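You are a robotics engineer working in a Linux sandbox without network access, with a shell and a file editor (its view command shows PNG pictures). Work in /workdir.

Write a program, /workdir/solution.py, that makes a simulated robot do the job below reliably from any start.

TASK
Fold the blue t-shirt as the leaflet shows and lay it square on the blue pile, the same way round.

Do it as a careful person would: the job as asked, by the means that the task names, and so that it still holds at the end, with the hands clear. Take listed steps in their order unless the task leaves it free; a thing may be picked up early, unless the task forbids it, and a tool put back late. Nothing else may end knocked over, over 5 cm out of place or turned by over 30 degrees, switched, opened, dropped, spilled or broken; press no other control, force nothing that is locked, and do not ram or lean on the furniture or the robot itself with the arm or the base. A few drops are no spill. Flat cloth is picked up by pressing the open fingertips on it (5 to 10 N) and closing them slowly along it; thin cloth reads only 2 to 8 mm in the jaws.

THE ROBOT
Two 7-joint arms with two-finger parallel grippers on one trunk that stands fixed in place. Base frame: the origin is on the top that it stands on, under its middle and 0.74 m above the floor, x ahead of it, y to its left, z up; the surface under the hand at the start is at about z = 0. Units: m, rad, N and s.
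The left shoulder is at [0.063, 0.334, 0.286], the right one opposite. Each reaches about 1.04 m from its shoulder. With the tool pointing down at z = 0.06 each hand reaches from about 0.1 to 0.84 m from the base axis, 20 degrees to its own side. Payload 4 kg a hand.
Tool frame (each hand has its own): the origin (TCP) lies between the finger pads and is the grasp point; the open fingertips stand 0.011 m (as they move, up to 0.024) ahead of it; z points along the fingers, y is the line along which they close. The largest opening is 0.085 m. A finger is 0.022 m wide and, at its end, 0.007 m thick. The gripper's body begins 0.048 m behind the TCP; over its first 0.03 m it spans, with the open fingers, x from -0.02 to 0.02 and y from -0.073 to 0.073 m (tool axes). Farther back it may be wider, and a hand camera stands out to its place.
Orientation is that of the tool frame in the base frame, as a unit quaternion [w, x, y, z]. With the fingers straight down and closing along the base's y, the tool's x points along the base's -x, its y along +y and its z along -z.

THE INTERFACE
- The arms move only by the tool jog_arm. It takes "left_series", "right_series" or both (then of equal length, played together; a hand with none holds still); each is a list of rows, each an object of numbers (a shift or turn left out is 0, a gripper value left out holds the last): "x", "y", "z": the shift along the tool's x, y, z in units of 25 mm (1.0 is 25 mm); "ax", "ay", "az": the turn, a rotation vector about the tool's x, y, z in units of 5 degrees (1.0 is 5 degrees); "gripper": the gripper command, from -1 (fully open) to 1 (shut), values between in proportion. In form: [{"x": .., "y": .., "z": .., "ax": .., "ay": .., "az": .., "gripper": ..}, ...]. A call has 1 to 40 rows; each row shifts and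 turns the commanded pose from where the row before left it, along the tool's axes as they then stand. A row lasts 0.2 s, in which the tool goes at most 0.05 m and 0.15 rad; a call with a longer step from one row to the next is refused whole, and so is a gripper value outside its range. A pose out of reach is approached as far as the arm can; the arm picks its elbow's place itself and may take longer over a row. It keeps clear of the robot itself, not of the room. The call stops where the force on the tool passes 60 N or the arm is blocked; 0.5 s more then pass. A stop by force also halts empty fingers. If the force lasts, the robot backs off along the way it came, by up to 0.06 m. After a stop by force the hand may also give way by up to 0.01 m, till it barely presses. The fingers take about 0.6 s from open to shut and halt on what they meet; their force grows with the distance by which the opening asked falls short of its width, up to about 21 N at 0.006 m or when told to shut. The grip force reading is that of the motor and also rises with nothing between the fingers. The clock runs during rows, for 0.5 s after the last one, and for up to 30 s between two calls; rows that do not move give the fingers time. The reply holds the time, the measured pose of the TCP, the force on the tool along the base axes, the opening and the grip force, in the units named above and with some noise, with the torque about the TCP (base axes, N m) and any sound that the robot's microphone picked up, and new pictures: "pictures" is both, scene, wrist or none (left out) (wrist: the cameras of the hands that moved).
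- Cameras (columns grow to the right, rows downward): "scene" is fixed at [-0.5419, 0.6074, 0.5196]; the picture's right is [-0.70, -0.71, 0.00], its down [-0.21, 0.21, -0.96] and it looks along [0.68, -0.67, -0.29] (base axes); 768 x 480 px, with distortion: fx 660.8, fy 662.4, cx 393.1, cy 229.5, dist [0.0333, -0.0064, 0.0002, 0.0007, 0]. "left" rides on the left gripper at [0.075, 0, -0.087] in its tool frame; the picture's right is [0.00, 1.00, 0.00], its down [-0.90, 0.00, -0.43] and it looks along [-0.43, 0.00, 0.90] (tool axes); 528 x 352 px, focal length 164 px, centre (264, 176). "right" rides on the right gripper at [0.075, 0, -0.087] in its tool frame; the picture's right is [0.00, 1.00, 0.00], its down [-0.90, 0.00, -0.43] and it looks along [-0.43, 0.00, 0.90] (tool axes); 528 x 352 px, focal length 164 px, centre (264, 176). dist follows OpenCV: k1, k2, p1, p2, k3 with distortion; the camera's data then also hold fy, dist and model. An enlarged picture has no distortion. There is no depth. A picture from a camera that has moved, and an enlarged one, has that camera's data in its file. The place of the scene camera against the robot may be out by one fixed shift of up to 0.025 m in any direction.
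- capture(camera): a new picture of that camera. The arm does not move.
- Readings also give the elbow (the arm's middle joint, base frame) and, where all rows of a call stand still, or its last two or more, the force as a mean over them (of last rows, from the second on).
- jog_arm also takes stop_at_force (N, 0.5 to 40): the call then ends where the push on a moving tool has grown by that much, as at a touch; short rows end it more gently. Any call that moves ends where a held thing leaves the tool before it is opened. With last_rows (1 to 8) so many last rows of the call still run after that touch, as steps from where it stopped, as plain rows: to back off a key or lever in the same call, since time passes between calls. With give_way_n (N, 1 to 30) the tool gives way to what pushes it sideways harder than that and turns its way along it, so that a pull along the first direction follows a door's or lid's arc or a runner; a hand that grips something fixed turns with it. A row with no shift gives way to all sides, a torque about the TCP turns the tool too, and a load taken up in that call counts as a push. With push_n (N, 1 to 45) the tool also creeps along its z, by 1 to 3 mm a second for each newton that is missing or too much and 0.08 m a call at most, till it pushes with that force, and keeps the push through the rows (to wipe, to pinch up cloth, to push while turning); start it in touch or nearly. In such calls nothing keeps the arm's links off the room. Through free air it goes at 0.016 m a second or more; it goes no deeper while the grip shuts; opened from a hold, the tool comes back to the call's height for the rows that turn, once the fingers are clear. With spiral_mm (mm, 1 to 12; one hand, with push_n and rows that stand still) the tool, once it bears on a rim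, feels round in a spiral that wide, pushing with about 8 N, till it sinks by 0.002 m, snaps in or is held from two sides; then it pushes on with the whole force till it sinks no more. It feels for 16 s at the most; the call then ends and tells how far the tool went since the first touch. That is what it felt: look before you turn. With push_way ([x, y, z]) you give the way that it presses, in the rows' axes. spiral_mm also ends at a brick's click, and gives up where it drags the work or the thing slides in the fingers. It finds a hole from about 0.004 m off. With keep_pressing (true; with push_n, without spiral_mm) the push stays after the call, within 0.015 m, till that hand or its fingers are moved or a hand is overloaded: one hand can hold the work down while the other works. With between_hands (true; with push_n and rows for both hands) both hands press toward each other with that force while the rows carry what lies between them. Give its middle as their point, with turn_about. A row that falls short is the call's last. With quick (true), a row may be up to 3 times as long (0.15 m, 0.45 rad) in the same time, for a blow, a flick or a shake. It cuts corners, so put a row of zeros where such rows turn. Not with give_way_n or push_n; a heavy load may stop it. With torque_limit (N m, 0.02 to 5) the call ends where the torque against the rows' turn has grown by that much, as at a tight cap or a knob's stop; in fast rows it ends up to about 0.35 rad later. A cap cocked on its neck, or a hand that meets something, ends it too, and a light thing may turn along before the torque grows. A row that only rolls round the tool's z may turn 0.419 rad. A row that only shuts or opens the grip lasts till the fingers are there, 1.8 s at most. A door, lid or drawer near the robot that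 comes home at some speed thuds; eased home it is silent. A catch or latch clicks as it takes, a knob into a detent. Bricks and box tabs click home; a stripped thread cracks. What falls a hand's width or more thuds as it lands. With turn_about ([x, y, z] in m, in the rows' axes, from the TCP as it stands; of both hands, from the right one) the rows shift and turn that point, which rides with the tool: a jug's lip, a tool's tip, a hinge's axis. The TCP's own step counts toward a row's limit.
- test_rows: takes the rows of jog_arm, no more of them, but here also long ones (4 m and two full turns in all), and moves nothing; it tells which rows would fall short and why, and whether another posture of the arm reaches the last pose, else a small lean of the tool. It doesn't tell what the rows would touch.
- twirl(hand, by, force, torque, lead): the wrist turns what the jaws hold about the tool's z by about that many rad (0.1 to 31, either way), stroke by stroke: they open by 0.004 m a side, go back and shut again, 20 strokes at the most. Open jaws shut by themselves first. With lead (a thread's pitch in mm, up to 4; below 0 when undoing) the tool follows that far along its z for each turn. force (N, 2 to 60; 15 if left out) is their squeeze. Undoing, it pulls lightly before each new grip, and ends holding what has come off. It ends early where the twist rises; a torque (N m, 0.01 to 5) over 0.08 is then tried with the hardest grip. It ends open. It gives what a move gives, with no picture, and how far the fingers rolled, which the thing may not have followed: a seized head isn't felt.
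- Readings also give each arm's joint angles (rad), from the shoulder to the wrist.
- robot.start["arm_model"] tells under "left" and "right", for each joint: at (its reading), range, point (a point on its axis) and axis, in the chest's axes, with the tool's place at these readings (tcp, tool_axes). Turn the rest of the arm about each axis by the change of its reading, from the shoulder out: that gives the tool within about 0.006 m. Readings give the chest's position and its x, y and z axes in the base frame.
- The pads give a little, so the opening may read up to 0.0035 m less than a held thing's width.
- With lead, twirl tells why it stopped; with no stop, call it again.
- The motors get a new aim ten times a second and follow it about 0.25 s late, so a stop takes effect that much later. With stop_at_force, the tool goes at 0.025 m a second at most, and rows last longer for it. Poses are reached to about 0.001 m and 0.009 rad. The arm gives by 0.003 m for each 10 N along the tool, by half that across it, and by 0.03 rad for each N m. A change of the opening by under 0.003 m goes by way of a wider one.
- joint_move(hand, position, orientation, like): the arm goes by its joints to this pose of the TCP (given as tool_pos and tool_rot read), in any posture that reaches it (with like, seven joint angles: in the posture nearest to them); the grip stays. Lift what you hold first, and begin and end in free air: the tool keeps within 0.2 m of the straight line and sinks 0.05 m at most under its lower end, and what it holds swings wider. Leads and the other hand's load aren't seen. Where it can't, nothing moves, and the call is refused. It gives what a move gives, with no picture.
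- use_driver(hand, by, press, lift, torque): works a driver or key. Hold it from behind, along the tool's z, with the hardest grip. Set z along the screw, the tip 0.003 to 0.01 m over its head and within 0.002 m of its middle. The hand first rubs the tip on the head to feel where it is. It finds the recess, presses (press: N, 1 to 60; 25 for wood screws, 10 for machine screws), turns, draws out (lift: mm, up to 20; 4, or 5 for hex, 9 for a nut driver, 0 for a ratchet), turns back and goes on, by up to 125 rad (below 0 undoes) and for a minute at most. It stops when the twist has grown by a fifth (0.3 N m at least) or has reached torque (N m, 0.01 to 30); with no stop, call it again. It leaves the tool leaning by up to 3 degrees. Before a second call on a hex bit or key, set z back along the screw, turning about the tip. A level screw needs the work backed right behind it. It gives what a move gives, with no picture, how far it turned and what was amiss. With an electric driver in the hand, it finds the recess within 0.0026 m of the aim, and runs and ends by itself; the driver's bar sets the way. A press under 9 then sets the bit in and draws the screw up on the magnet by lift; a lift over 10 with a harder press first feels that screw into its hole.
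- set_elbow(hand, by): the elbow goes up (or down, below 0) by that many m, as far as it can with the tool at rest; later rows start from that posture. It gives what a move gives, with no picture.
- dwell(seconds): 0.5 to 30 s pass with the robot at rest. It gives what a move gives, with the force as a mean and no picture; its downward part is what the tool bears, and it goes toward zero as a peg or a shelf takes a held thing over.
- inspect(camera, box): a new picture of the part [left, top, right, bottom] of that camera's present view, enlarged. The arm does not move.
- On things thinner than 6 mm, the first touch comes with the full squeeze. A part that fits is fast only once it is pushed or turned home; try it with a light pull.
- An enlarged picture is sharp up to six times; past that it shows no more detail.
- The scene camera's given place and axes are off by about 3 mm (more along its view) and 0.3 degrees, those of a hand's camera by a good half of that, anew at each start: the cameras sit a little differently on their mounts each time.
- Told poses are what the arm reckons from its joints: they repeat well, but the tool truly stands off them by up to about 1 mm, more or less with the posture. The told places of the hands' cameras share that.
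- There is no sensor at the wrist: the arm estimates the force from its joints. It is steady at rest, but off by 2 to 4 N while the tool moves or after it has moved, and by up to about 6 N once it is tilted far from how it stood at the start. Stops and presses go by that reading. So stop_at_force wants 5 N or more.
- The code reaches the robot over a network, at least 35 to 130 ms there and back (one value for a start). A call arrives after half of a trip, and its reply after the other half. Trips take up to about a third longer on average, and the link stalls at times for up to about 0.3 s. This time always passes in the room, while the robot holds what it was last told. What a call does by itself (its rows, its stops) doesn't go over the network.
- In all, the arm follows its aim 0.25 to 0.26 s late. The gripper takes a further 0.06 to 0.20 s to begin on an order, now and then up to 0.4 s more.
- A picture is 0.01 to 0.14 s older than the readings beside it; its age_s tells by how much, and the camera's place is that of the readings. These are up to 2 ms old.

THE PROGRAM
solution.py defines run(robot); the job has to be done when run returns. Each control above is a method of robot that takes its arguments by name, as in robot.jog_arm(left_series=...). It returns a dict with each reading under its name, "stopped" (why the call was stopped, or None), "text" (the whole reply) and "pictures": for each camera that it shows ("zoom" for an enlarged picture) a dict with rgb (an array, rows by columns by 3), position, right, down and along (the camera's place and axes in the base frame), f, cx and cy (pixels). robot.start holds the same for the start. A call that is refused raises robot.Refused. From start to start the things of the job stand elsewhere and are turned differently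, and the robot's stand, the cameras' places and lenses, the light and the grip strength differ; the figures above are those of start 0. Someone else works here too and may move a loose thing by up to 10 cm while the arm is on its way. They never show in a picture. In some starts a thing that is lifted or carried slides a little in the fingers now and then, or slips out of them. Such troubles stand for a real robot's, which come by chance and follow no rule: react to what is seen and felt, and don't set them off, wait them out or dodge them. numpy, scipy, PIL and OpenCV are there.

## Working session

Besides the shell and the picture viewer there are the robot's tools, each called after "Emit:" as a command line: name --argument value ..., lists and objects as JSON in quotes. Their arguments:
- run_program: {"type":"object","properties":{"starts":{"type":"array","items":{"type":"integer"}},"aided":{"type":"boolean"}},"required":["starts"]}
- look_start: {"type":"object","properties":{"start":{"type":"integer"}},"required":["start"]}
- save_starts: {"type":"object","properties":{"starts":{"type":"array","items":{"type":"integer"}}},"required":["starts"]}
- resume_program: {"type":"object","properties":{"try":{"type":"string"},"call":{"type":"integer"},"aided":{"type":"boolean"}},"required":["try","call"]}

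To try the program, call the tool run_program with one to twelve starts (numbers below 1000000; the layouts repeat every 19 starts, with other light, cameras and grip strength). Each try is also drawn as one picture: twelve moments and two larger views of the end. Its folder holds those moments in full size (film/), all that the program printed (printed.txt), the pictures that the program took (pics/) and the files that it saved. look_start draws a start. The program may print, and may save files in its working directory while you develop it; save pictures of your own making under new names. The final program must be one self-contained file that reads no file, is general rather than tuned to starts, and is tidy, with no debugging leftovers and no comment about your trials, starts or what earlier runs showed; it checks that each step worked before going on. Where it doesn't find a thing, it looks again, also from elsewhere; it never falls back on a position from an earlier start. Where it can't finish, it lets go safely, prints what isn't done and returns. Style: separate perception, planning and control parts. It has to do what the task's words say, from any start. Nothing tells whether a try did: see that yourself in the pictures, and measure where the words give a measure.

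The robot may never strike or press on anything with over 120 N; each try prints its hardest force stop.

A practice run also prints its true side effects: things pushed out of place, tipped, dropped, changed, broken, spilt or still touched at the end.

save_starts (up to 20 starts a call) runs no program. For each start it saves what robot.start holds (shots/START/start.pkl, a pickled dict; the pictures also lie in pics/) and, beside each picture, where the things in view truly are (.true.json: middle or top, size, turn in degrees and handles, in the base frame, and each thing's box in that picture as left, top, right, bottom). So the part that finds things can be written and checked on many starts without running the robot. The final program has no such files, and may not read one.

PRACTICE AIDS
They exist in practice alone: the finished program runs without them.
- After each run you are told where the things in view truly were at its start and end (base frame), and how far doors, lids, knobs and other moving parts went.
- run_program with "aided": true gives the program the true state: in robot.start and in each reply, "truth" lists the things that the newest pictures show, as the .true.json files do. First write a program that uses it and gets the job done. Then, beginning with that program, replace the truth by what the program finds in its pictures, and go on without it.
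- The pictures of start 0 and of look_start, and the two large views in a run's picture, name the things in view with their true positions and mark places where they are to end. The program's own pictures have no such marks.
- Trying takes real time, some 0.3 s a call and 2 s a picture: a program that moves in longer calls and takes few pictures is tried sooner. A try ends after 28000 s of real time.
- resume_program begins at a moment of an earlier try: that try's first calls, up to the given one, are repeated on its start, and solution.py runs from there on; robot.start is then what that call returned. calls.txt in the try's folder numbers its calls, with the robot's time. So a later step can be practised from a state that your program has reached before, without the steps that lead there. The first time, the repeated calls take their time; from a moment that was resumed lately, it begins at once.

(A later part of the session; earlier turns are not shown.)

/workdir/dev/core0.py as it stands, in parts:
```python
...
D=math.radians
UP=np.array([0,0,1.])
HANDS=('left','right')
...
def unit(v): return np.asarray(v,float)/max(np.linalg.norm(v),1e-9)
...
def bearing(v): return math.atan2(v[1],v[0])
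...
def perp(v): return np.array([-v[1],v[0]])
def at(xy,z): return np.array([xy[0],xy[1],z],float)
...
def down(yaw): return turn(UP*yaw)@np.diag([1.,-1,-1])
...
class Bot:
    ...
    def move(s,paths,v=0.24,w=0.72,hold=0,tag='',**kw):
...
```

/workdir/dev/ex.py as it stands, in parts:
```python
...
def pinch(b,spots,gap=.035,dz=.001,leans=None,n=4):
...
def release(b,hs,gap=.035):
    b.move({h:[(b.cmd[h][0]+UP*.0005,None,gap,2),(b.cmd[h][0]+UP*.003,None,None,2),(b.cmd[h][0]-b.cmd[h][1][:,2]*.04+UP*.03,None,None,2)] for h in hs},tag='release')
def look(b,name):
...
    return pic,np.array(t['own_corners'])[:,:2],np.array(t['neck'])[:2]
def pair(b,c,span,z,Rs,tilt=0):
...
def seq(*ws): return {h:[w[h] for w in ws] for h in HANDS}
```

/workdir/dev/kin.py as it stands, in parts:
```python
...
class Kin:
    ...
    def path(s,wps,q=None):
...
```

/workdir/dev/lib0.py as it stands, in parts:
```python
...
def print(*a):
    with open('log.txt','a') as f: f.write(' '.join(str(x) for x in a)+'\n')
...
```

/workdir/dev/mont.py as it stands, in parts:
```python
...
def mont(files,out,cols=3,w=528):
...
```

```bash
cd /workdir; cat dev/ex.py; echo ------; cat dev/e4.py; echo -----; cat dev/e3.py; echo ----; cat dev/kin.py; cat dev/tv.py; cat dev/mont.py
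```

```text
K=(START//19)%12
PARK={'left':([.3,.22,.42],D(-30)),'right':([.3,-.3,.42],D(10))}
def tip(c,d,depth=.016):
    s=c@d; p=c[np.argmax(s)]
    near=c[np.linalg.norm(c-p,axis=1)<.035]
    inw=unit(unit(near.mean(0)-p)-.3*d)
    return p+inw*depth,inw
def pinch(b,spots,gap=.035,dz=.001,leans=None,n=4):
    Rs={};zs={};xy={}
    for h,(p,ax) in spots.items():
        yaw=b.yaw_near(h,p,ax); R=easy(h,at(p,.025),yaw)
        if R[2,2]>-.997: R=easy(h,at(p,.025),bearing(p-BASE[h])); log('forced axis',h)
        elif leans and reach_ok(h,at(p,.025),lean(down(yaw),leans[h])[:,2]): R=lean(down(yaw),leans[h])
        Rs[h]=R; zs[h]=-R[2,2]*tip_ahead(gap)+.011*abs(R[2,0])+dz; xy[h]=p-R[:2,2]*.02
    b.move({h:[(at(xy[h],.09),Rs[h],gap),(at(xy[h],zs[h]+.01),None,None,2),(at(xy[h],zs[h]),None,None,2)] for h in spots},tag='down')
    b.move({h:[(at(xy[h],zs[h]+.0005),None,0)] for h in spots},tag='pinch')
def release(b,hs,gap=.035):
    b.move({h:[(b.cmd[h][0]+UP*.0005,None,gap,2),(b.cmd[h][0]+UP*.003,None,None,2),(b.cmd[h][0]-b.cmd[h][1][:,2]*.04+UP*.03,None,None,2)] for h in hs},tag='release')
def look(b,name):
    b.move({'left':[([.33,0,.44],D(-3))],'right':[PARK['right']]},tag='look')
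    pic=b.snap('left',name,[90,0,438,232]); t=b.truth
    return pic,np.array(t['own_corners'])[:,:2],np.array(t['neck'])[:2]
def pair(b,c,span,z,Rs,tilt=0):
    out={}
    for h,sg in(('left',1),('right',-1)):
        p=at([c[0],c[1]+sg*span/2],z)
        for t in range(0,60,5):
            R=lean(Rs[h],np.array([D(t)*(1 if c[0]>.3 else -1),0]))
            if reach_ok(h,p,R[:,2]): break
        out[h]=(p,R)
    return out
def seq(*ws): return {h:[w[h] for w in ws] for h in HANDS}
------
def run(robot):
    b=Bot(robot)
    L=np.array([.485,.108]); R=np.array([.457,-.127])
    pinch(b,{'left':(L,D(20)),'right':(R,D(-35))},.035,.0015)
    b.snap('left','pinched');b.snap('right','pinched')
    sp=np.linalg.norm(L-R)+.004; Rs={'left':down(D(-65)),'right':down(D(65))}
    b.move(seq(pair(b,(.42,0),sp,.2,Rs),pair(b,(.42,0),sp,.44,Rs),pair(b,(.54,0),sp,.45,Rs)),tag='up2',hold=2)
    b.snap('scene','hang2');b.snap('left','hang2')
    b.move(seq(pair(b,(.4,0),sp,.33,Rs),pair(b,(.27,0),sp,.18,Rs),pair(b,(.17,0),sp,.045,Rs)),tag='lay2',v=.2)
    release(b,HANDS)
    look(b,'laid3')
-----
K=(START//19)%12
PARK={'left':([.3,.22,.42],D(-30)),'right':([.3,-.3,.42],D(10))}
def tip(c,d,depth=.016):
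    s=c@d; p=c[np.argmax(s)]
    near=c[np.linalg.norm(c-p,axis=1)<.035]
    inw=unit(unit(near.mean(0)-p)-.3*d)
    return p+inw*depth,inw
def pinch(b,spots,gap=.035,dz=.001,leans=None,n=4):
    Rs={};zs={};xy={}
    for h,(p,ax) in spots.items():
        yaw=b.yaw_near(h,p,ax); R=easy(h,at(p,.025),yaw)
        if R[2,2]>-.997: R=easy(h,at(p,.025),bearing(p-BASE[h])); log('forced axis',h)
        elif leans and reach_ok(h,at(p,.025),lean(down(yaw),leans[h])[:,2]): R=lean(down(yaw),leans[h])
        Rs[h]=R; zs[h]=-R[2,2]*tip_ahead(gap)+.011*abs(R[2,0])+dz; xy[h]=p-R[:2,2]*.02
    b.move({h:[(at(xy[h],.09),Rs[h],gap),(at(xy[h],zs[h]+.01),None,None,2),(at(xy[h],zs[h]),None,None,2)] for h in spots},tag='down')
    b.move({h:[(at(xy[h],zs[h]-Rs[h][2,2]*(tip_ahead(g)-tip_ahead(gap))+.00005*(i+1)),None,g) for i,g in enumerate(np.linspace(gap,0,n+1)[1:])] for h in spots},tag='pinch')
def release(b,hs,gap=.035):
    b.move({h:[(b.cmd[h][0]+UP*.0005,None,gap,2),(b.cmd[h][0]+UP*.003,None,None,2),(b.cmd[h][0]-b.cmd[h][1][:,2]*.04+UP*.03,None,None,2)] for h in hs},tag='release')
def look(b,name):
    b.move({'left':[([.27,0,.42],D(-5))],'right':[PARK['right']]},tag='look')
    pic=b.snap('left',name,[100,0,428,218]); t=b.truth
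    return pic,np.array(t['own_corners'])[:,:2],np.array(t['neck'])[:2]
def pair(b,c,span,z,Rs,tilt=0):
    out={}
    for h,sg in(('left',1),('right',-1)):
        p=at([c[0],c[1]+sg*span/2],z)
        for t in range(0,60,5):
            R=lean(Rs[h],np.array([D(t)*(1 if c[0]>.3 else -1),0]))
            if reach_ok(h,p,R[:,2]): break
        out[h]=(p,R)
    return out
def seq(*ws): return {h:[w[h] for w in ws] for h in HANDS}
def run(robot):
    b=Bot(robot)
    b.move({'left':[([.35,0,.42],D(-120)),([.26,.0,.46],D(-40))],'right':[([.36,-.5,.42],D(-100)),([.3,-.45,.46],D(0))]})
    c=outline(b.snap('left','heap'),(.2,-.1))
    m=c.mean(0); d=unit(c[np.argmax(np.linalg.norm(c-m,axis=1)+.3*c[:,0])]-m)
    p,inw=tip(c,d,.02)
    pinch(b,{'left':(p,bearing(perp(inw)))},.04,.003)
    b.move({'left':[(at(p,.15),None),([.3,-.17,.52],D(-70))]},tag='lift',hold=2)
    b.snap('scene','hang')
    b.move({'left':[([.3,-.13,.47],D(-70)),([.3,.05,.36],D(-60)),([.3,.18,.27],D(-50))],'right':[(None,),([.28,-.3,.42],D(20)),([.25,-.16,.35],D(30))]},tag='strip',v=.2)
    c=outline(b.snap('right','strip'))
    p,inw=tip(c,np.array([0,-1.]))
    oc=np.array(b.truth['own_corners']); s=oc[2,:2]
    ps=c[np.argmin(np.linalg.norm(c-s,axis=1))]; log('far',p,'sleeve',s,ps)
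    near=c[np.linalg.norm(c-ps,axis=1)<.035]; inw=unit(unit(near.mean(0)-ps)+[0,.7]); p=s+inw*.012
    pinch(b,{'right':(p,bearing(perp(inw)))})
    Rs={'left':down(D(-70)),'right':down(D(70))}
    b.move({'left':[([.3,.15,.33],None)],'right':[(at(p,.15),None)]})
    b.move(seq(pair(b,(.25,0),.36,.36,Rs)),tag='up')
    for sp in(.39,.41,.43):
        r=b.move(seq(pair(b,(.25,0),sp,.36,Rs)),tag='stretch%.2f'%sp)
        if r['right_wrist_force'][1]-r['left_wrist_force'][1]>9: break
    b.snap('scene','taut'); b.snap('left','taut')
    b.move(seq(pair(b,(.2,0),sp,.35,Rs),pair(b,(.32,0),sp,.26,Rs),pair(b,(.53,0),sp,.045,Rs)),tag='lay',v=.2)
    release(b,HANDS,.05)
    pic,oc,neck=look(b,'laid1')
    hem=oc[:2][np.argsort(-oc[:2,1])]; e=unit(hem[0]-hem[1]); f=-perp(e)
    if f@(oc[2:].mean(0)-hem.mean(0))<0: f=-f
    if np.linalg.norm(hem[0]-hem[1])<.17: return
    pinch(b,{'left':(hem[0]+.016*(f-e),bearing(f+e)),'right':(hem[1]+.016*(f+e),bearing(f-e))})
    Rs={'left':down(D(-45)),'right':down(D(45))}; sp=.255
    b.move(seq(pair(b,(.3,0),sp,.25,Rs),pair(b,(.4,0),sp,.46,Rs),pair(b,(.54,0),sp,.48,Rs)),tag='up2',hold=2)
    b.snap('scene','hang2')
    b.move(seq(pair(b,(.4,0),sp,.36,Rs),pair(b,(.25,0),sp,.19,Rs),pair(b,(.14,0),sp,.05,Rs)),tag='lay2',v=.2)
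    release(b,HANDS)
    pic,oc,neck=look(b,'laid2')
    if b.truth['lies_open']<.7: return
    o=oc[:2].mean(0); a=unit(neck-o); n=perp(a)
    across=K%2; rot=D([0,35,50][K//2%3]); two=K>=6
    def fold(pts,sg,half=.088):
        spots={h:(p,bearing(n if across else a)) for h,p in pts.items()}
        pinch(b,spots)
        path={}
        for h,p in pts.items():
            r=(p-o)@n*sg-half; c=p-n*sg*r; R=b.cmd[h][1]; path[h]=[]
            rr=rot if reach_ok(h,at(c-n*sg*r,.03),lean(R,n*sg*rot)[:,2]) else 0
            for t in np.linspace(0,1,7)[1:]:
                Rt=lean(R,n*sg*rr*t)
                path[h].append((at(c+n*sg*r*math.cos(t*math.pi),.003+.012*t+.75*r*math.sin(t*math.pi))-Rt[:,2]*.022,Rt))
        b.move(path,tag='fold',v=.15); b.snap(h,'held')
        release(b,list(pts))
    for sg,h in((1,'left'),(-1,'right')):
        hem=max(oc[:2],key=lambda p:p@n*sg)-n*sg*(.022 if across else .012)+a*.03
        sl=max(oc[2:],key=lambda p:p@n*sg)-n*sg*.025
        if two: fold({OTHER[h]:sl,h:hem},sg)
        else:
            b.move({OTHER[h]:[PARK[OTHER[h]]]})
            fold({h:sl},sg); b.snap('scene','sleeve'); fold({h:hem},sg)
        pic,oc,_=look(b,'side')
    c=outline(pic); s0=((c-o)@a).min(); s1=((c-o)@a).max(); low=c[(c-o)@a<s0+.04]; w=(low-o)@n
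    pts={'left':o+a*(s0+.026)+n*(w.max()-.022),'right':o+a*(s0+.026)+n*(w.min()+.022)}
    pinch(b,{h:(pts[h],bearing(a)) for h in HANDS},dz=.003,leans={'left':-n*D(6),'right':n*D(6)})
    r=(s1-s0)/2-.026; path={}
    for h in HANDS:
        R=b.cmd[h][1]
        path[h]=[(at(pts[h]+a*r*(1-math.cos(t*math.pi)),.003+.02*t+.75*r*math.sin(t*math.pi))-R[:,2]*.022,R) for t in np.linspace(0,1,9)[1:]]
    b.move(path,tag='hem',v=.2); release(b,HANDS)
    pic,oc,_=look(b,'hem')
    c=outline(pic); s=(c-o)@a; w=(c-o)@n; mid=(w.max()+w.min())/2; s1=s[abs(w-mid)<.01].max()
    b.move({'left':[PARK['left']]})
    v=K%3
    if v==0: pinch(b,{'right':(o+n*mid+a*(s1-.035),bearing(n))},.06,.002,n=6)
    if v==1: pinch(b,{'right':(o+n*mid+a*(s1-.028),bearing(a))},.07,.0,n=6)
    if v==2: pinch(b,{'right':(o+n*mid+a*(s.min()+.018),bearing(a))},.05,.0,n=5)
    p=b.cmd['right'][0]; dr=-a if v<2 else a; q=p[:2]+dr*.1
    b.move({'right':[(at(p[:2]+dr*.02,.12),None),(at(q,.27),None),(at(q-dr*.03,.25),None)]},tag='turn',v=.15,hold=2)
    b.snap('scene','packet');b.snap('left','packet')
    b.move({'right':[(at(q+dr*.08,.17),None),(at(q+dr*.19,.045),None)]},tag='turn',v=.15)
    release(b,['right'],.06)
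    look(b,'turned')
----
import sys; sys.path.insert(0,'/workdir/dev')
from lib0 import *
del print
st=pickle.load(open('/workdir/shots/0/start.pkl','rb'))
def rod(a,t):
    return cv2.Rodrigues(a*t)[0]
class Kin:
    def __init__(s,h,st=st):
        m=st['arm_model'][h]; c=np.array(st['chest position'])
        s.at=np.array(m['at']); s.lo,s.hi=np.array(m['range']).T
        s.pt=np.array(m['point'])+c; s.ax=np.array(m['axis']); s.ax/=np.linalg.norm(s.ax,axis=1)[:,None]
        s.tcp=np.array(m['tcp'])+c; s.R=np.array(m['tool_axes']).T
    def fk(s,q):
        R=np.eye(3);t=np.zeros(3);P=[];A=[]
        for i in range(7):
            P.append(R@s.pt[i]+t);A.append(R@s.ax[i])
            R=R@rod(s.ax[i],q[i]-s.at[i]); t=P[-1]-R@s.pt[i]
        return R@s.tcp+t,R@s.R,np.array(P),np.array(A)
    def ik(s,p,R,q,it=30):
        q=np.array(q,float)
        for _ in range(it):
            p0,R0,P,A=s.fk(q)
            e=np.r_[p-p0,.3*cv2.Rodrigues(R@R0.T)[0].ravel()]
            if np.linalg.norm(e)<3e-4: break
            J=np.vstack([np.cross(A,p0-P).T,.3*A.T])
            for k in range(3):
                dq=J.T@np.linalg.solve(J@J.T+1e-4*np.eye(6),e)
                bad=(q+dq>s.hi)&(q>=s.hi-1e-6)|(q+dq<s.lo)&(q<=s.lo+1e-6)
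                if not bad.any(): break
                J[:,bad]=0
            q=np.clip(q+dq*min(1,.3/np.abs(dq).max()),s.lo,s.hi)
        return q,np.linalg.norm(e)
    def path(s,wps,q=None):
        q=s.at if q is None else q
        for p,R in wps:
            p=np.array(p);p0,R0,_,_=s.fk(q);rv=Rot.from_matrix(R0.T@R).as_rotvec();w=0
            for t in np.linspace(0,1,25)[1:]:
                q,e=s.ik(p0+(p-p0)*t,R0@rod(rv,t),q);w=max(w,e)
            P=s.fk(q)[2]
            print(p,'worst %.3f end %.3f'%(w,e),q.round(2),'elbow',P[3].round(2),'wrist',P[5].round(2))
        return q
if __name__=='__main__':
    L=Kin('left');R=Kin('right')
    for k in(L,R):
        p,Rr,P,A=k.fk(np.zeros(7));print(p.round(4),Rr.round(2),P.round(4),A.round(2),sep='\n')
    L.path([([.22,-.05,.05],ori(0,0)),([.3,-.03,.6],ori(-55,-45)),([.3,-.03,.85],ori(-55,-80)),([.3,-.03,.85],ori(-55,-60)),([.3,-.03,.7],ori(-55,-30))])
    R.path([([.2,-.2,.6],ori(50,-60)),([.3,-.03,.6],ori(50,-60)),([.3,-.03,.6],ori(50,-90)),([.2,-.15,.6],ori(50,-90)),([.3,-.03,.3],ori(90,-90)),([.3,-.25,.3],ori(90,-90))])
import sys; sys.path.insert(0,'/workdir/dev')
from core0 import *
from mont import mont
ims=[]
for f in sys.argv[3:]:
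    d=pickle.load(open(f,'rb')); im=warp(d['pic'],.003)[:,:,::-1].copy()
    for t in d['truth'] or []:
        if t['name']=='blue t-shirt':
            for p,c in zip(t['own_corners']+[t['neck']],[(0,0,255)]*2+[(0,255,0)]*2+[(255,0,255)]): cv2.circle(im,tuple(int(x) for x in pixel(p[:2])),3,c,1)
    im=im[30:330,100:400].copy(); cv2.putText(im,f.split('start')[-1][:-4],(3,12),0,.4,(0,0,255),1); ims.append(im)
mont(ims,'/workdir/pics/m.png',int(sys.argv[1]),int(sys.argv[2]))
import sys,cv2,numpy as np,pickle
def mont(files,out,cols=3,w=528):
    ims=[]
    for f in files:
        if isinstance(f,str):
            im=pickle.load(open(f,'rb'))['pic']['rgb'][:,:,::-1] if f.endswith('pkl') else cv2.imread(f)
        else: im=f
        im=cv2.resize(im,(w,int(im.shape[0]*w/im.shape[1])),interpolation=cv2.INTER_AREA if w<im.shape[1] else cv2.INTER_CUBIC)
        if isinstance(f,str): cv2.putText(im,f.split('/')[-1][:-4],(4,14),0,.5,(0,0,255),1)
        ims.append(im)
    rows=[]
    for i in range(0,len(ims),cols):
        r=ims[i:i+cols]; h=max(x.shape[0] for x in r)
        R=np.zeros((h,w*cols,3),np.uint8)
        for k,x in enumerate(r): R[:x.shape[0],k*w:(k+1)*w]=x
        rows.append(R)
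    cv2.imwrite(out,np.vstack(rows))
if __name__=='__main__':
    mont(sys.argv[3:],'/workdir/pics/m.png',int(sys.argv[1]),int(sys.argv[2]))
```

Emit:
resume_program --try "007_start30" --call 28 --aided true

```text
start 30: the program ran to its end; ended at 80 s after 11 calls; force stops 0; side effects: none; picture: runs/008_start30/film.png
truly, at the start (base frame, m): blue t-shirt middle [0.193, -0.165, 0.026], its own corners (two of the hem, then the upper outer ends) [[0.21, -0.173, 0.001], [0.183, -0.112, 0.001], [0.165, -0.074, 0.005], [0.251, -0.245, 0.001]], the middle of its top edge [0.206, -0.05, 0.001], 24% lying open; leaflet middle [0.387, -0.605, 0.133], turned -89.0 degrees
truly, at the end (base frame, m): blue t-shirt middle [0.303, -0.008, 0.008], its own corners (two of the hem, then the upper outer ends) [[0.485, 0.131, 0.002], [0.498, -0.153, 0.006], [0.222, -0.202, 0.006], [0.231, 0.182, 0.017]], the middle of its top edge [0.213, -0.008, 0.006], 77% lying open
```

```bash
cd /workdir; ls runs/008_start30; cat runs/008_start30/log.txt; python dev/mont.py 3 528 runs/008_start30/*.pkl; cp pics/m.png pics/m1.png; python dev/tv.py 1 900 runs/008_start30/*laid3*.pkl
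```

```text
01_pinched_l.pkl
02_pinched_r.pkl
03_hang2_s.pkl
04_hang2_l.pkl
05_laid3_l.pkl
calls.txt
film
film.png
log.txt
pics
printed.txt
solution.py
down t=66.9 real=712 l p[0.4861, 0.1059, 0.0256] e[1.1, -2.1, 1.0] F[2.7, 0.5, 4.2] g35.1 r p[0.4548, -0.1264, 0.0251] e[-2.2, 0.6, 0.5] F[-3.2, -1.4, 7.2] g35.6
pinch t=68.5 real=734 l p[0.4868, 0.1054, 0.0267] e[1.8, -2.6, 1.6] F[0.6, 0.8, 3.1] g2.3 r p[0.4545, -0.1259, 0.0263] e[-2.5, 1.1, 1.2] F[-2.0, 0.1, 5.1] g3.9
snap 1 pinched left ([[0.111, 0.144, 0.01], [0.109, -0.133, 0.006], [0.379, -0.124, 0.001], [0.407, 0.144, 0.002]], [0.519, -0.023, 0.002], 0.77, 0.034)
snap 2 pinched right ([[0.111, 0.144, 0.01], [0.109, -0.133, 0.006], [0.379, -0.124, 0.001], [0.407, 0.144, 0.002]], [0.519, -0.023, 0.002], 0.77, 0.034)
up2 t=72.0 real=784 l p[0.5404, 0.1214, 0.4505] e[0.4, 1.1, 0.5] F[0.9, -0.3, -0.7] g2.3 r p[0.5391, -0.1197, 0.4479] e[-0.9, 0.6, -2.1] F[-2.1, -0.5, 1.1] g3.6
snap 3 hang2 scene ([[0.509, 0.123, 0.044], [0.499, -0.127, 0.053], [0.525, -0.192, 0.333], [0.585, 0.169, 0.357]], [0.586, -0.005, 0.402], 0.16, 0.438)
snap 4 hang2 left ([[0.496, 0.122, 0.045], [0.486, -0.126, 0.055], [0.531, -0.191, 0.332], [0.584, 0.167, 0.355]], [0.586, -0.005, 0.402], 0.17, 0.438)
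lay2 t=75.7 real=828 l p[0.1702, 0.1178, 0.0449] e[0.2, -2.5, -0.1] F[1.0, -0.2, 0.8] g2.3 r p[0.1665, -0.12, 0.0456] e[-3.5, 0.3, 0.6] F[0.2, -1.6, 0.3] g3.6
release t=77.9 real=846 l p[0.1745, 0.1183, 0.1144] e[1.0, -2.0, -0.4] F[2.2, -0.3, -1.3] g35.1 r p[0.171, -0.1199, 0.1154] e[-2.5, 0.4, 0.6] F[-0.9, -0.2, -0.2] g35.6
look t=80.0 real=852 l p[0.3303, 0.0005, 0.44] e[0.3, 0.5, 0.0] F[1.9, 0.2, -0.7] g35.1 r p[0.2998, -0.2992, 0.4201] e[-0.2, 0.8, 0.1] F[-3.1, -1.4, 0.4] g35.6
snap 5 laid3 left ([[0.485, 0.131, 0.002], [0.498, -0.153, 0.006], [0.222, -0.202, 0.006], [0.231, 0.182, 0.017]], [0.213, -0.008, 0.006], 0.77, 0.039)
```

View /workdir/pics/m1.png

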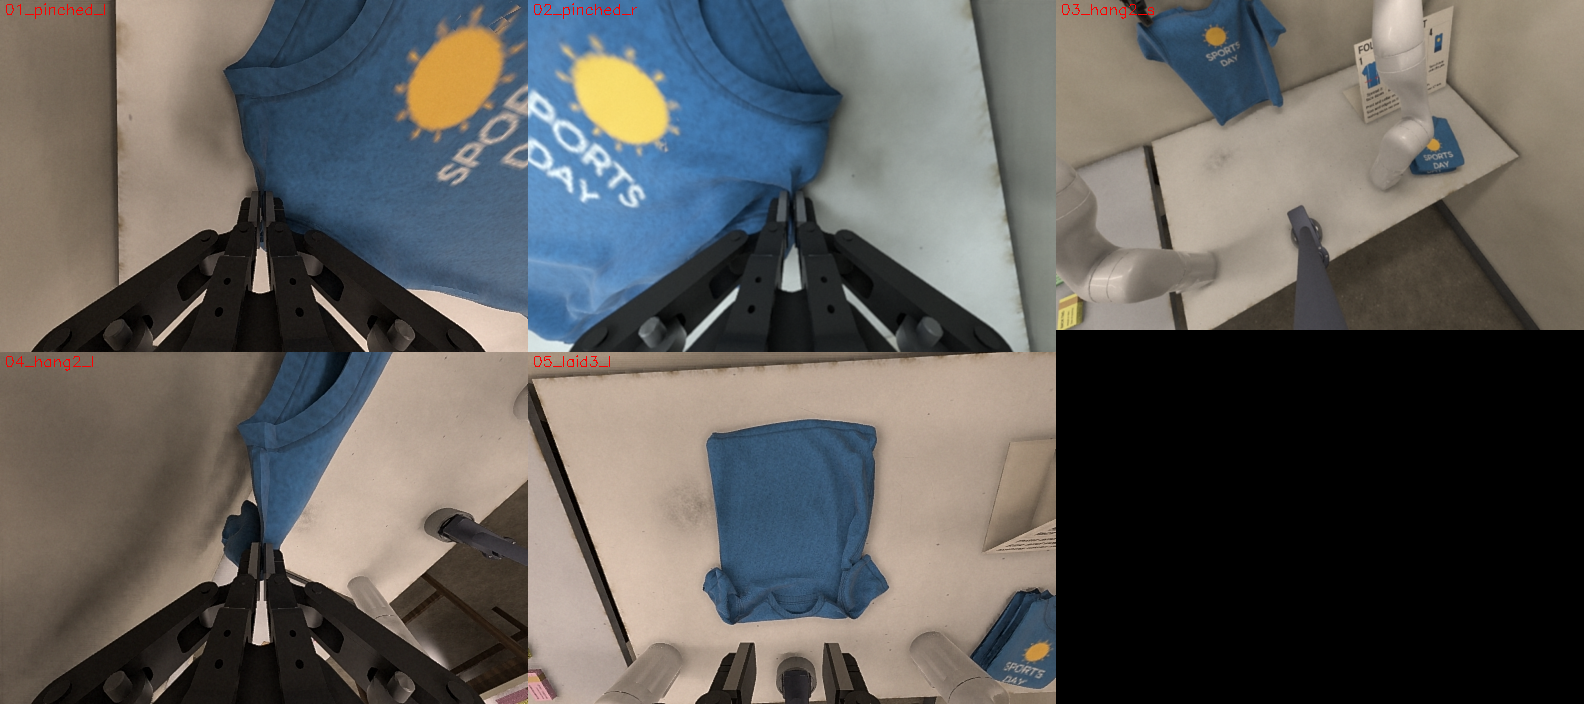

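View /workdir/pics/m.png

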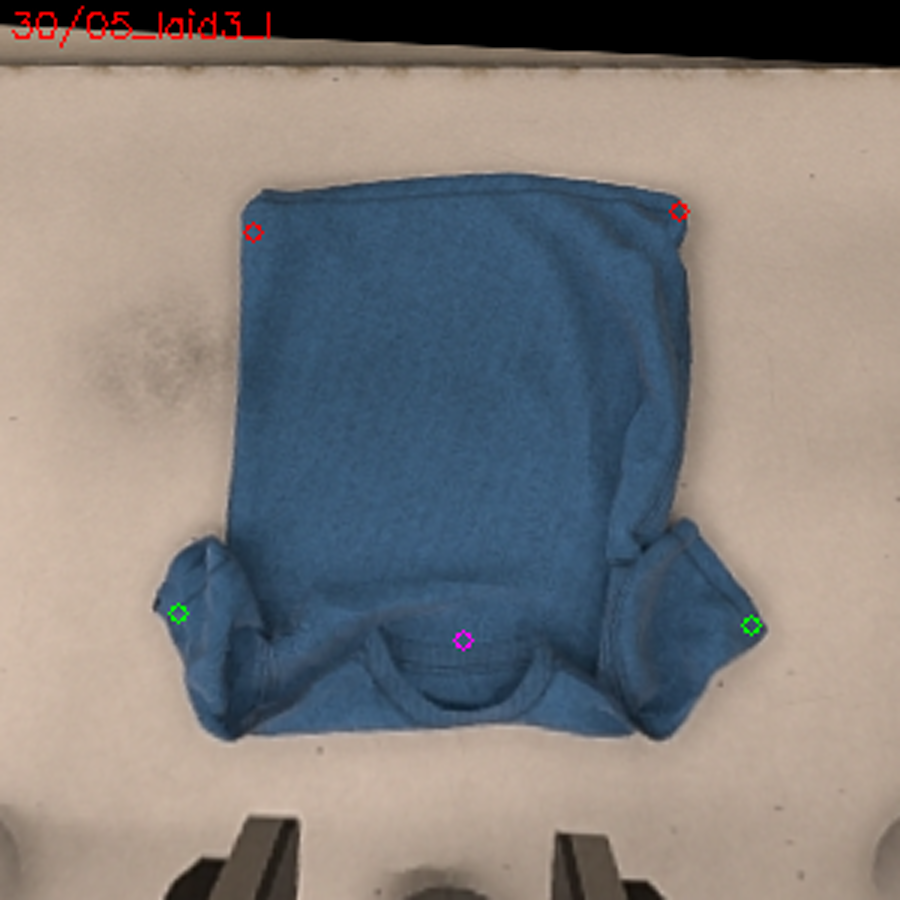

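```bash
cd /workdir; cat runs/008_start30/calls.txt | cut -c1-150 | tail -15; cat dev/top.py; ls shots/0 shots/0/pics; cat shots/8/pics/*left*.true.json; echo; cat shots/8/pics/*scene*.true.json
```

```text
25 59.2 s jog_arm
26 61.5 s jog_arm
27 63.7 s jog_arm
28 63.7 s inspect
29 66.9 s jog_arm
30 68.5 s jog_arm
31 68.5 s capture
32 68.6 s capture
33 72.0 s jog_arm
34 72.0 s capture
35 72.1 s capture
36 75.7 s jog_arm
37 77.9 s jog_arm
38 80.0 s jog_arm
39 80.1 s inspect
import numpy as np,cv2,pickle
def project(pic,P):
    d=np.asarray(P,float)-pic['position']
    z=d@pic['along']; zz=np.where(z>1e-3,z,np.nan)
    x=d@pic['right']/zz; y=d@pic['down']/zz
    if 'dist' in pic:
        k1,k2,p1,p2,k3=pic['dist']; r=x*x+y*y; r=np.where(r>1.2,np.nan,r)
        s=1+k1*r+k2*r*r+k3*r**3
        x,y=x*s+2*p1*x*y+p2*(r+2*x*x),y*s+p1*(r+2*y*y)+2*p2*x*y
    return np.stack([pic['cx']+pic['f']*x,pic['cy']+pic.get('fy',pic['f'])*y],-1)
def top(pic,x0=-.3,x1=1.0,y0=-.9,y1=.7,res=.004,z=0):
    xs=np.arange(x1,x0,-res); ys=np.arange(y1,y0,-res)
    X,Y=np.meshgrid(xs,ys,indexing='ij')
    uv=np.nan_to_num(project(pic,np.stack([X,Y,X*0+z],-1)),nan=-9).astype(np.float32)
    return cv2.remap(pic['rgb'][:,:,::-1],uv[...,0]-.5,uv[...,1]-.5,cv2.INTER_LINEAR)
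if __name__=='__main__':
    from mont import mont
    ims=[]
    for s in range(19):
        d=pickle.load(open(f'/workdir/shots/{s}/start.pkl','rb'))['pictures']
        im=top(d['scene'])
        p=dict(d['left']);p['rgb']=p['rgb'][:198]; a=top(p); m=a.sum(2)>0; im[m]=a[m]
        px=lambda x,y:(int((.7-y)/.004),int((1-x)/.004))
        for c in[(0,0),(.06,.33),(.06,-.33)]: cv2.circle(im,px(*c),12,(0,0,255),1)
        for x in np.arange(-.2,1,.2):
            for y in np.arange(-.8,.7,.2): cv2.circle(im,px(x,y),1,(0,255,255),-1)
        cv2.putText(im,str(s),(5,25),0,.8,(0,0,255),2); ims.append(im)
    mont(ims,'/workdir/pics/m.png',5,400)
shots/0:
pics
start.pkl

shots/0/pics:
000_left.json
000_left.png
000_left.true.json
000_right.json
000_right.png
000_right.true.json
000_scene.json
000_scene.png
000_scene.true.json
{"time_s": 0.0, "things": [{"name": "blue t-shirt", "centre": [0.236, -0.145, 0.026], "corners": [[0.234, -0.246, 0.031], [0.37, -0.158, 0.007], [0.196, -0.038, 0.008], [0.126, -0.185, 0.005]], "top_z": 0.073, "own_corners": [[0.254, -0.14, 0.001], [0.192, -0.115, 0.001], [0.153, -0.1, 0.005], [0.333, -0.164, 0.001]], "lies_open": 0.24, "neck": [0.166, -0.054, 0.001], "box": [147, 0, 256, 91]}, {"name": "folded blue t-shirt", "centre": [0.511, -0.522, 0.052], "size": [0.189, 0.229, 0.021], "yaw": -33.0, "tilt": 0, "foot_top_z": [0.042, 0.062], "box": [14, 99, 118, 195]}, {"name": "folded blue t-shirt", "centre": [0.516, -0.51, 0.031], "size": [0.189, 0.229, 0.021], "yaw": -32.0, "tilt": 0, "foot_top_z": [0.018, 0.043], "box": [32, 101, 127, 192]}, {"name": "folded blue t-shirt", "centre": [0.508, -0.511, 0.01], "size": [0.189, 0.229, 0.021], "yaw": -35.0, "tilt": 0, "foot_top_z": [-0.002, 0.022], "box": [39, 97, 131, 181]}, {"name": "leaflet", "centre":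 [0.583, -0.173, 0.133], "size": [0.42, 0.193, 0.265], "yaw": -47.0, "tilt": 0, "foot_top_z": [0.0, 0.265], "box": [141, 91, 300, 277]}]}
{"time_s": 0.0, "things": [{"name": "blue t-shirt", "centre": [0.236, -0.145, 0.026], "corners": [[0.234, -0.246, 0.031], [0.37, -0.158, 0.007], [0.196, -0.038, 0.008], [0.126, -0.185, 0.005]], "top_z": 0.073, "own_corners": [[0.254, -0.14, 0.001], [0.192, -0.115, 0.001], [0.153, -0.1, 0.005], [0.333, -0.164, 0.001]], "lies_open": 0.24, "neck": [0.166, -0.054, 0.001], "box": [215, 327, 413, 482]}, {"name": "folded blue t-shirt", "centre": [0.511, -0.522, 0.052], "size": [0.189, 0.229, 0.021], "yaw": -33.0, "tilt": 0, "foot_top_z": [0.042, 0.062], "box": [435, 198, 576, 257]}, {"name": "folded blue t-shirt", "centre": [0.516, -0.51, 0.031], "size": [0.189, 0.229, 0.021], "yaw": -32.0, "tilt": 0, "foot_top_z": [0.018, 0.043], "box": [431, 219, 578, 266]}, {"name": "folded blue t-shirt", "centre": [0.508, -0.511, 0.01], "size": [0.189, 0.229, 0.021], "yaw": -35.0, "tilt": 0, "foot_top_z": [-0.002, 0.022], "box": [433, 255, 581, 280]}, {"name": "leaflet", "centre": [0.583, -0.173, 0.133], "size": [0.42, 0.193, 0.265], "yaw": -47.0, "tilt": 0, "foot_top_z": [0.0, 0.265], "box": [117, 69, 401, 354]}]}
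```

```bash
cd /workdir; cat > dev/lay.py <<'E'
import json,glob,numpy as np,cv2,sys,math
sys.path.insert(0,'/workdir/dev')
from mont import mont
def things(s):
    T={}
    for f in glob.glob(f'/workdir/shots/{s}/pics/*.true.json'):
        for t in json.load(open(f))['things']:
            k=t['name']
            if k.startswith('folded') and t['centre'][2]<.045: continue
            T[k]=t
    return T
def rect(c,size,yaw):
    a=math.radians(yaw);e=np.array([math.cos(a),math.sin(a)]);f=np.array([-e[1],e[0]])
    return np.array([np.array(c[:2])+e*i*size[0]/2+f*j*size[1]/2 for i,j in((-1,-1),(1,-1),(1,1),(-1,1))])
if __name__=='__main__':
    ims=[]
    for s in range(19):
        T=things(s); im=np.full((330,400,3),255,np.uint8)
        px=lambda p:np.stack([(.55-np.asarray(p)[...,1])/.0035,(.9-np.asarray(p)[...,0])/.0035],-1).astype(np.int32)
        for x in np.arange(-.2,1,.1):
            for y in np.arange(-.8,.7,.1): cv2.circle(im,tuple(map(int,px([x,y]))),1,(180,180,180),-1)
        for c in[(0,0),(.06,.33),(.06,-.33)]: cv2.circle(im,tuple(map(int,px(c))),14,(0,0,255),1)
        for k,t in T.items():
            if 'size' in t:
                r=rect(t['centre'],t['size'],t['yaw']); cv2.polylines(im,[px(r)],True,(255,0,0) if 'fold' in k else (0,0,0),1)
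                if 'fold' in k: cv2.circle(im,tuple(map(int,px(r[2:].mean(0)))),4,(255,0,0),1)
                if k not in('leaflet','folded blue t-shirt'): print(s,k,t['centre'],t['size'])
            else: cv2.polylines(im,[px(np.array(t['corners'])[:,:2])],True,(255,100,0),1)
        w=[[.62,.5],[.62,-.9]] if s in(0,3,7,10,11) else [[.08,.55],[.9,-.27]]
        cv2.polylines(im,[px(np.array(w))],False,(0,120,0),1)
        cv2.putText(im,str(s),(5,25),0,.8,(0,0,255),2); cv2.rectangle(im,(0,0),(399,329),(0,0,0),1); ims.append(im)
    mont(ims,'/workdir/pics/m.png',5,400)
E
python dev/lay.py
```

```text
(no output)
```

View /workdir/pics/m.png

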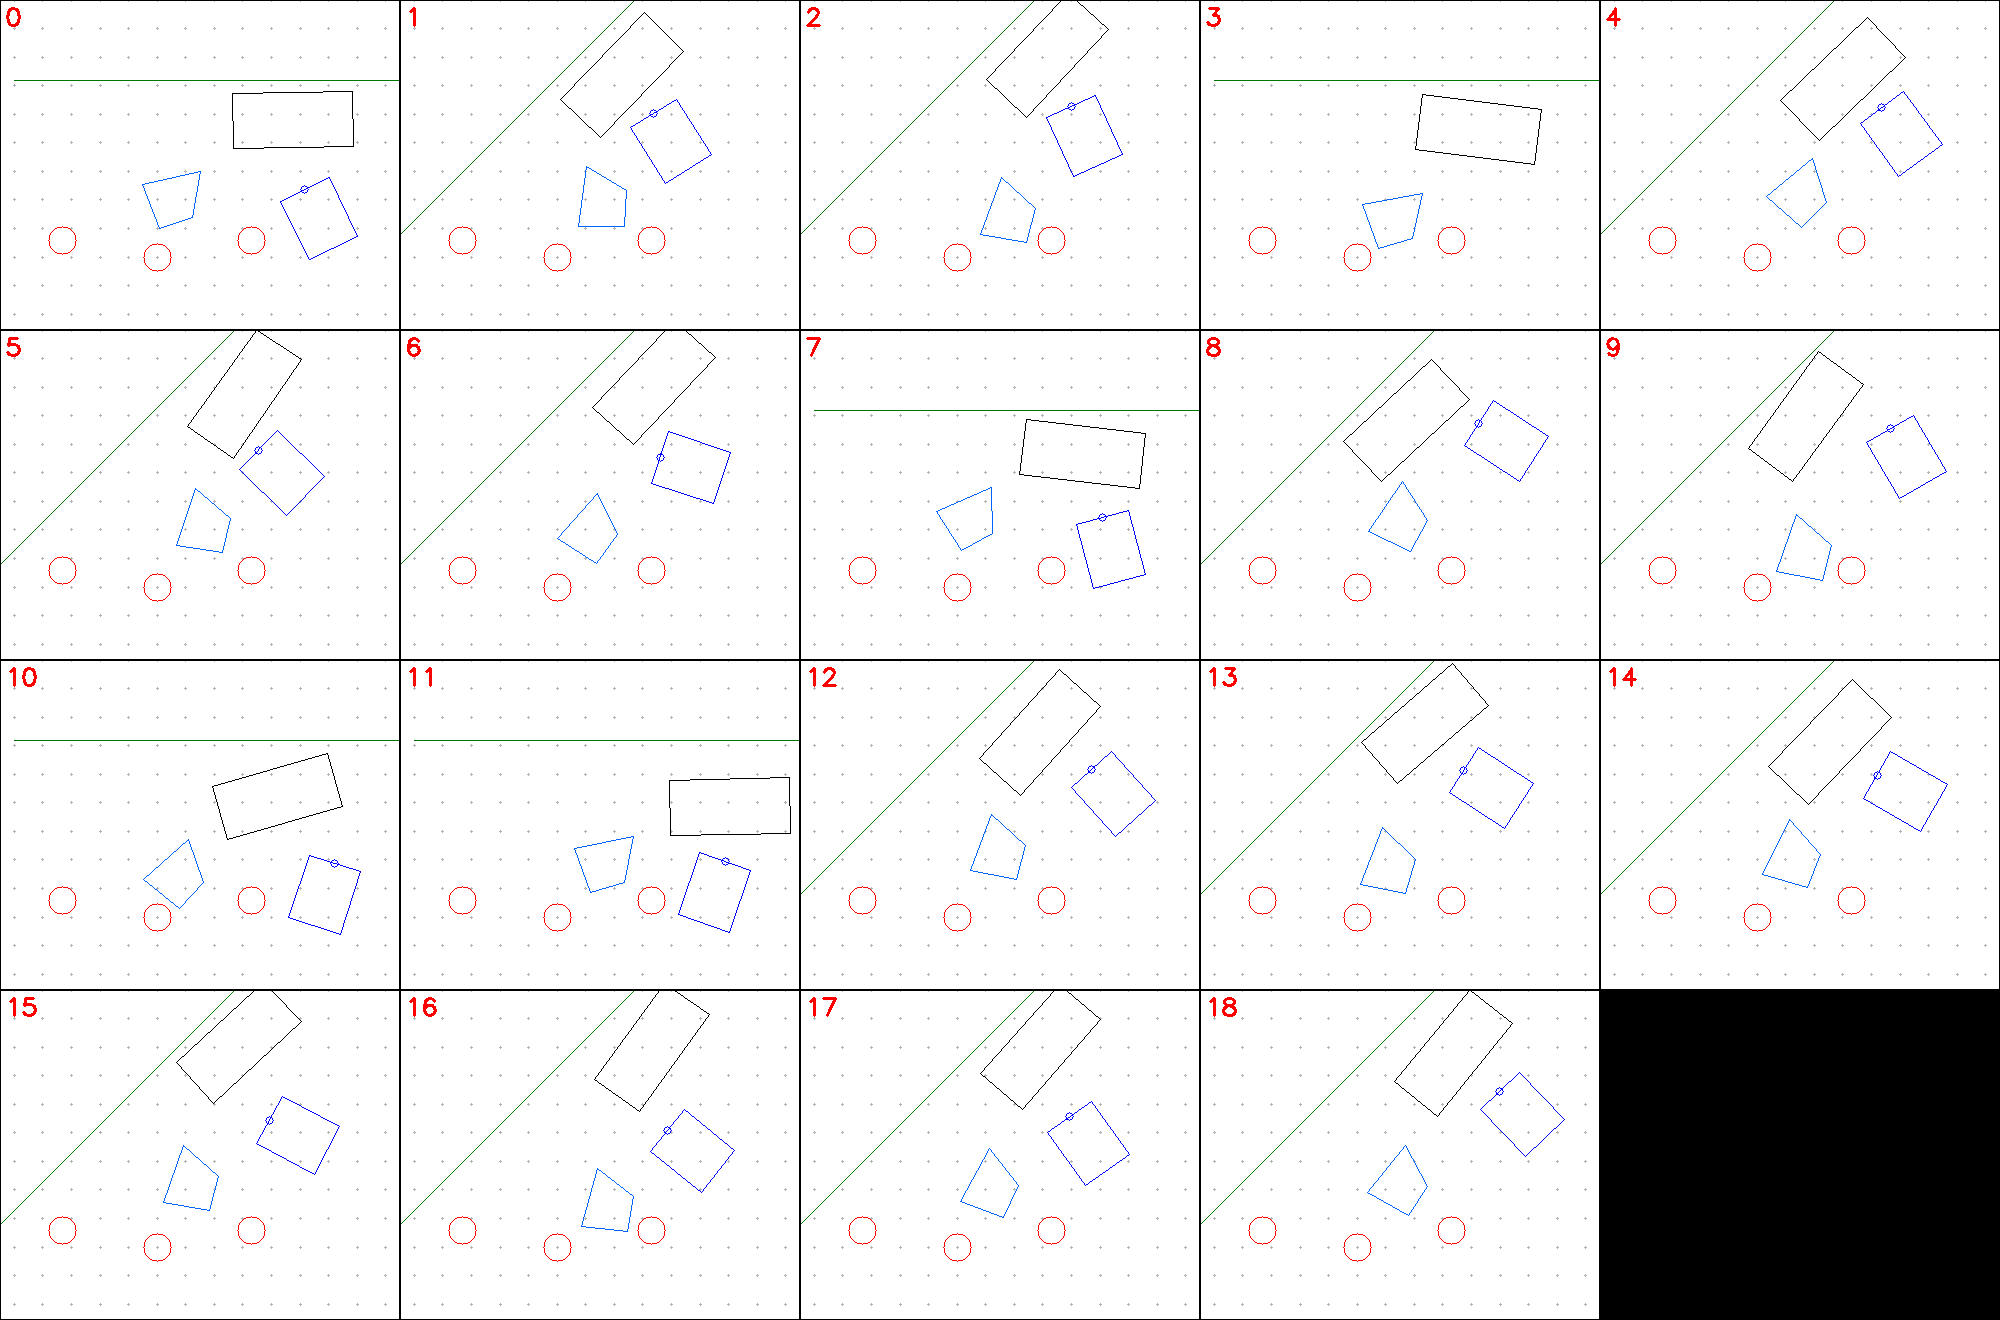

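```bash
cd /workdir; cat > dev/e5.py <<'E'
def run(robot):
    b=Bot(robot)
    L=np.array([.485,.108]); R=np.array([.457,-.127])
    pinch(b,{'left':(L,D(20)),'right':(R,D(-35))},.035,.0015)
    sp=np.linalg.norm(L-R)+.008; Rs={'left':down(D(-65)),'right':down(D(65))}
    b.move(seq(pair(b,(.42,0),sp,.2,Rs),pair(b,(.47,0),sp,.12,Rs),pair(b,(.525,0),sp,.035,Rs)),tag='up2',v=.2)
    release(b,HANDS)
    pic,oc,neck=look(b,'laid3')
    sl=oc[2:][np.argsort(-oc[2:,1])]; e=unit(sl[0]-sl[1]); o=oc[:2].mean(0); a=unit(neck-o); n=perp(a)
    if np.linalg.norm(sl[0]-sl[1])<.34: return
    pinch(b,{'left':(sl[0]-e*.016,bearing(a)),'right':(sl[1]+e*.016,bearing(a))},.025,.0015)
    b.move({h:[(b.cmd[h][0]+UP*.02,None),(at(neck-a*.1+n*sg*.205,.04),None,None,2),(at(neck-a*.1+n*sg*.205,.03),None)] for h,sg in(('left',1),('right',-1))},tag='spread',v=.1)
    release(b,HANDS)
    look(b,'laid4')
E
cat dev/core0.py dev/ex.py dev/e5.py > solution.py
```

```text
(no output)
```

Emit:
resume_program --try "007_start30" --call 28 --aided true

```text
start 30: the program ran to its end; ended at 77 s after 6 calls; force stops 0; side effects: none; picture: runs/009_start30/film.png
truly, at the start (base frame, m): blue t-shirt middle [0.193, -0.165, 0.026], its own corners (two of the hem, then the upper outer ends) [[0.21, -0.173, 0.001], [0.183, -0.112, 0.001], [0.165, -0.074, 0.005], [0.251, -0.245, 0.001]], the middle of its top edge [0.206, -0.05, 0.001], 24% lying open; leaflet middle [0.387, -0.605, 0.133], turned -89.0 degrees
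truly, at the end (base frame, m): blue t-shirt middle [0.376, -0.011, 0.006], its own corners (two of the hem, then the upper outer ends) [[0.147, 0.12, 0.011], [0.165, -0.169, 0.005], [0.479, -0.173, 0.001], [0.461, 0.166, 0.008]], the middle of its top edge [0.567, -0.004, 0.002], 83% lying open
```

```bash
cd /workdir; cat runs/009_start30/log.txt | cut -c1-220; python dev/tv.py 2 800 runs/009_start30/*laid*.pkl
```

```text
down t=66.9 real=13 l p[0.486, 0.1063, 0.0254] e[1.0, -1.7, 0.8] F[2.5, 0.7, 3.9] g35.1 r p[0.4553, -0.1259, 0.0251] e[-1.7, 1.1, 0.5] F[-2.9, -1.0, 5.7] g35.1
pinch t=68.9 real=50 l p[0.4862, 0.1059, 0.0264] e[1.2, -2.1, 1.3] F[1.1, 0.9, 2.7] g2.3 r p[0.4558, -0.126, 0.0269] e[-1.2, 1.0, 1.8] F[-2.3, -0.7, 5.6] g3.9
up2 t=71.8 real=80 l p[0.5249, 0.1208, 0.0346] e[-0.1, -1.5, -0.4] F[1.0, 0.1, 0.4] g2.3 r p[0.5234, -0.1217, 0.0343] e[-1.6, 0.6, -0.7] F[-1.7, -0.7, 1.7] g3.6
release t=74.3 real=98 l p[0.5259, 0.1219, 0.1057] e[0.9, -0.4, 0.7] F[2.2, 1.2, 0.2] g35.1 r p[0.5235, -0.122, 0.1052] e[-1.5, 0.3, 0.2] F[-0.3, 0.4, 1.1] g34.8
look t=76.8 real=104 l p[0.3299, 0.0003, 0.4405] e[-0.1, 0.3, 0.5] F[2.0, 0.9, 0.0] g35.1 r p[0.2993, -0.2995, 0.4209] e[-0.7, 0.5, 0.9] F[-0.4, 1.0, -0.4] g34.8
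snap 1 laid3 left ([[0.147, 0.12, 0.011], [0.165, -0.169, 0.005], [0.479, -0.173, 0.001], [0.461, 0.166, 0.008]], [0.567, -0.004, 0.002], 0.83, 0.035)
```

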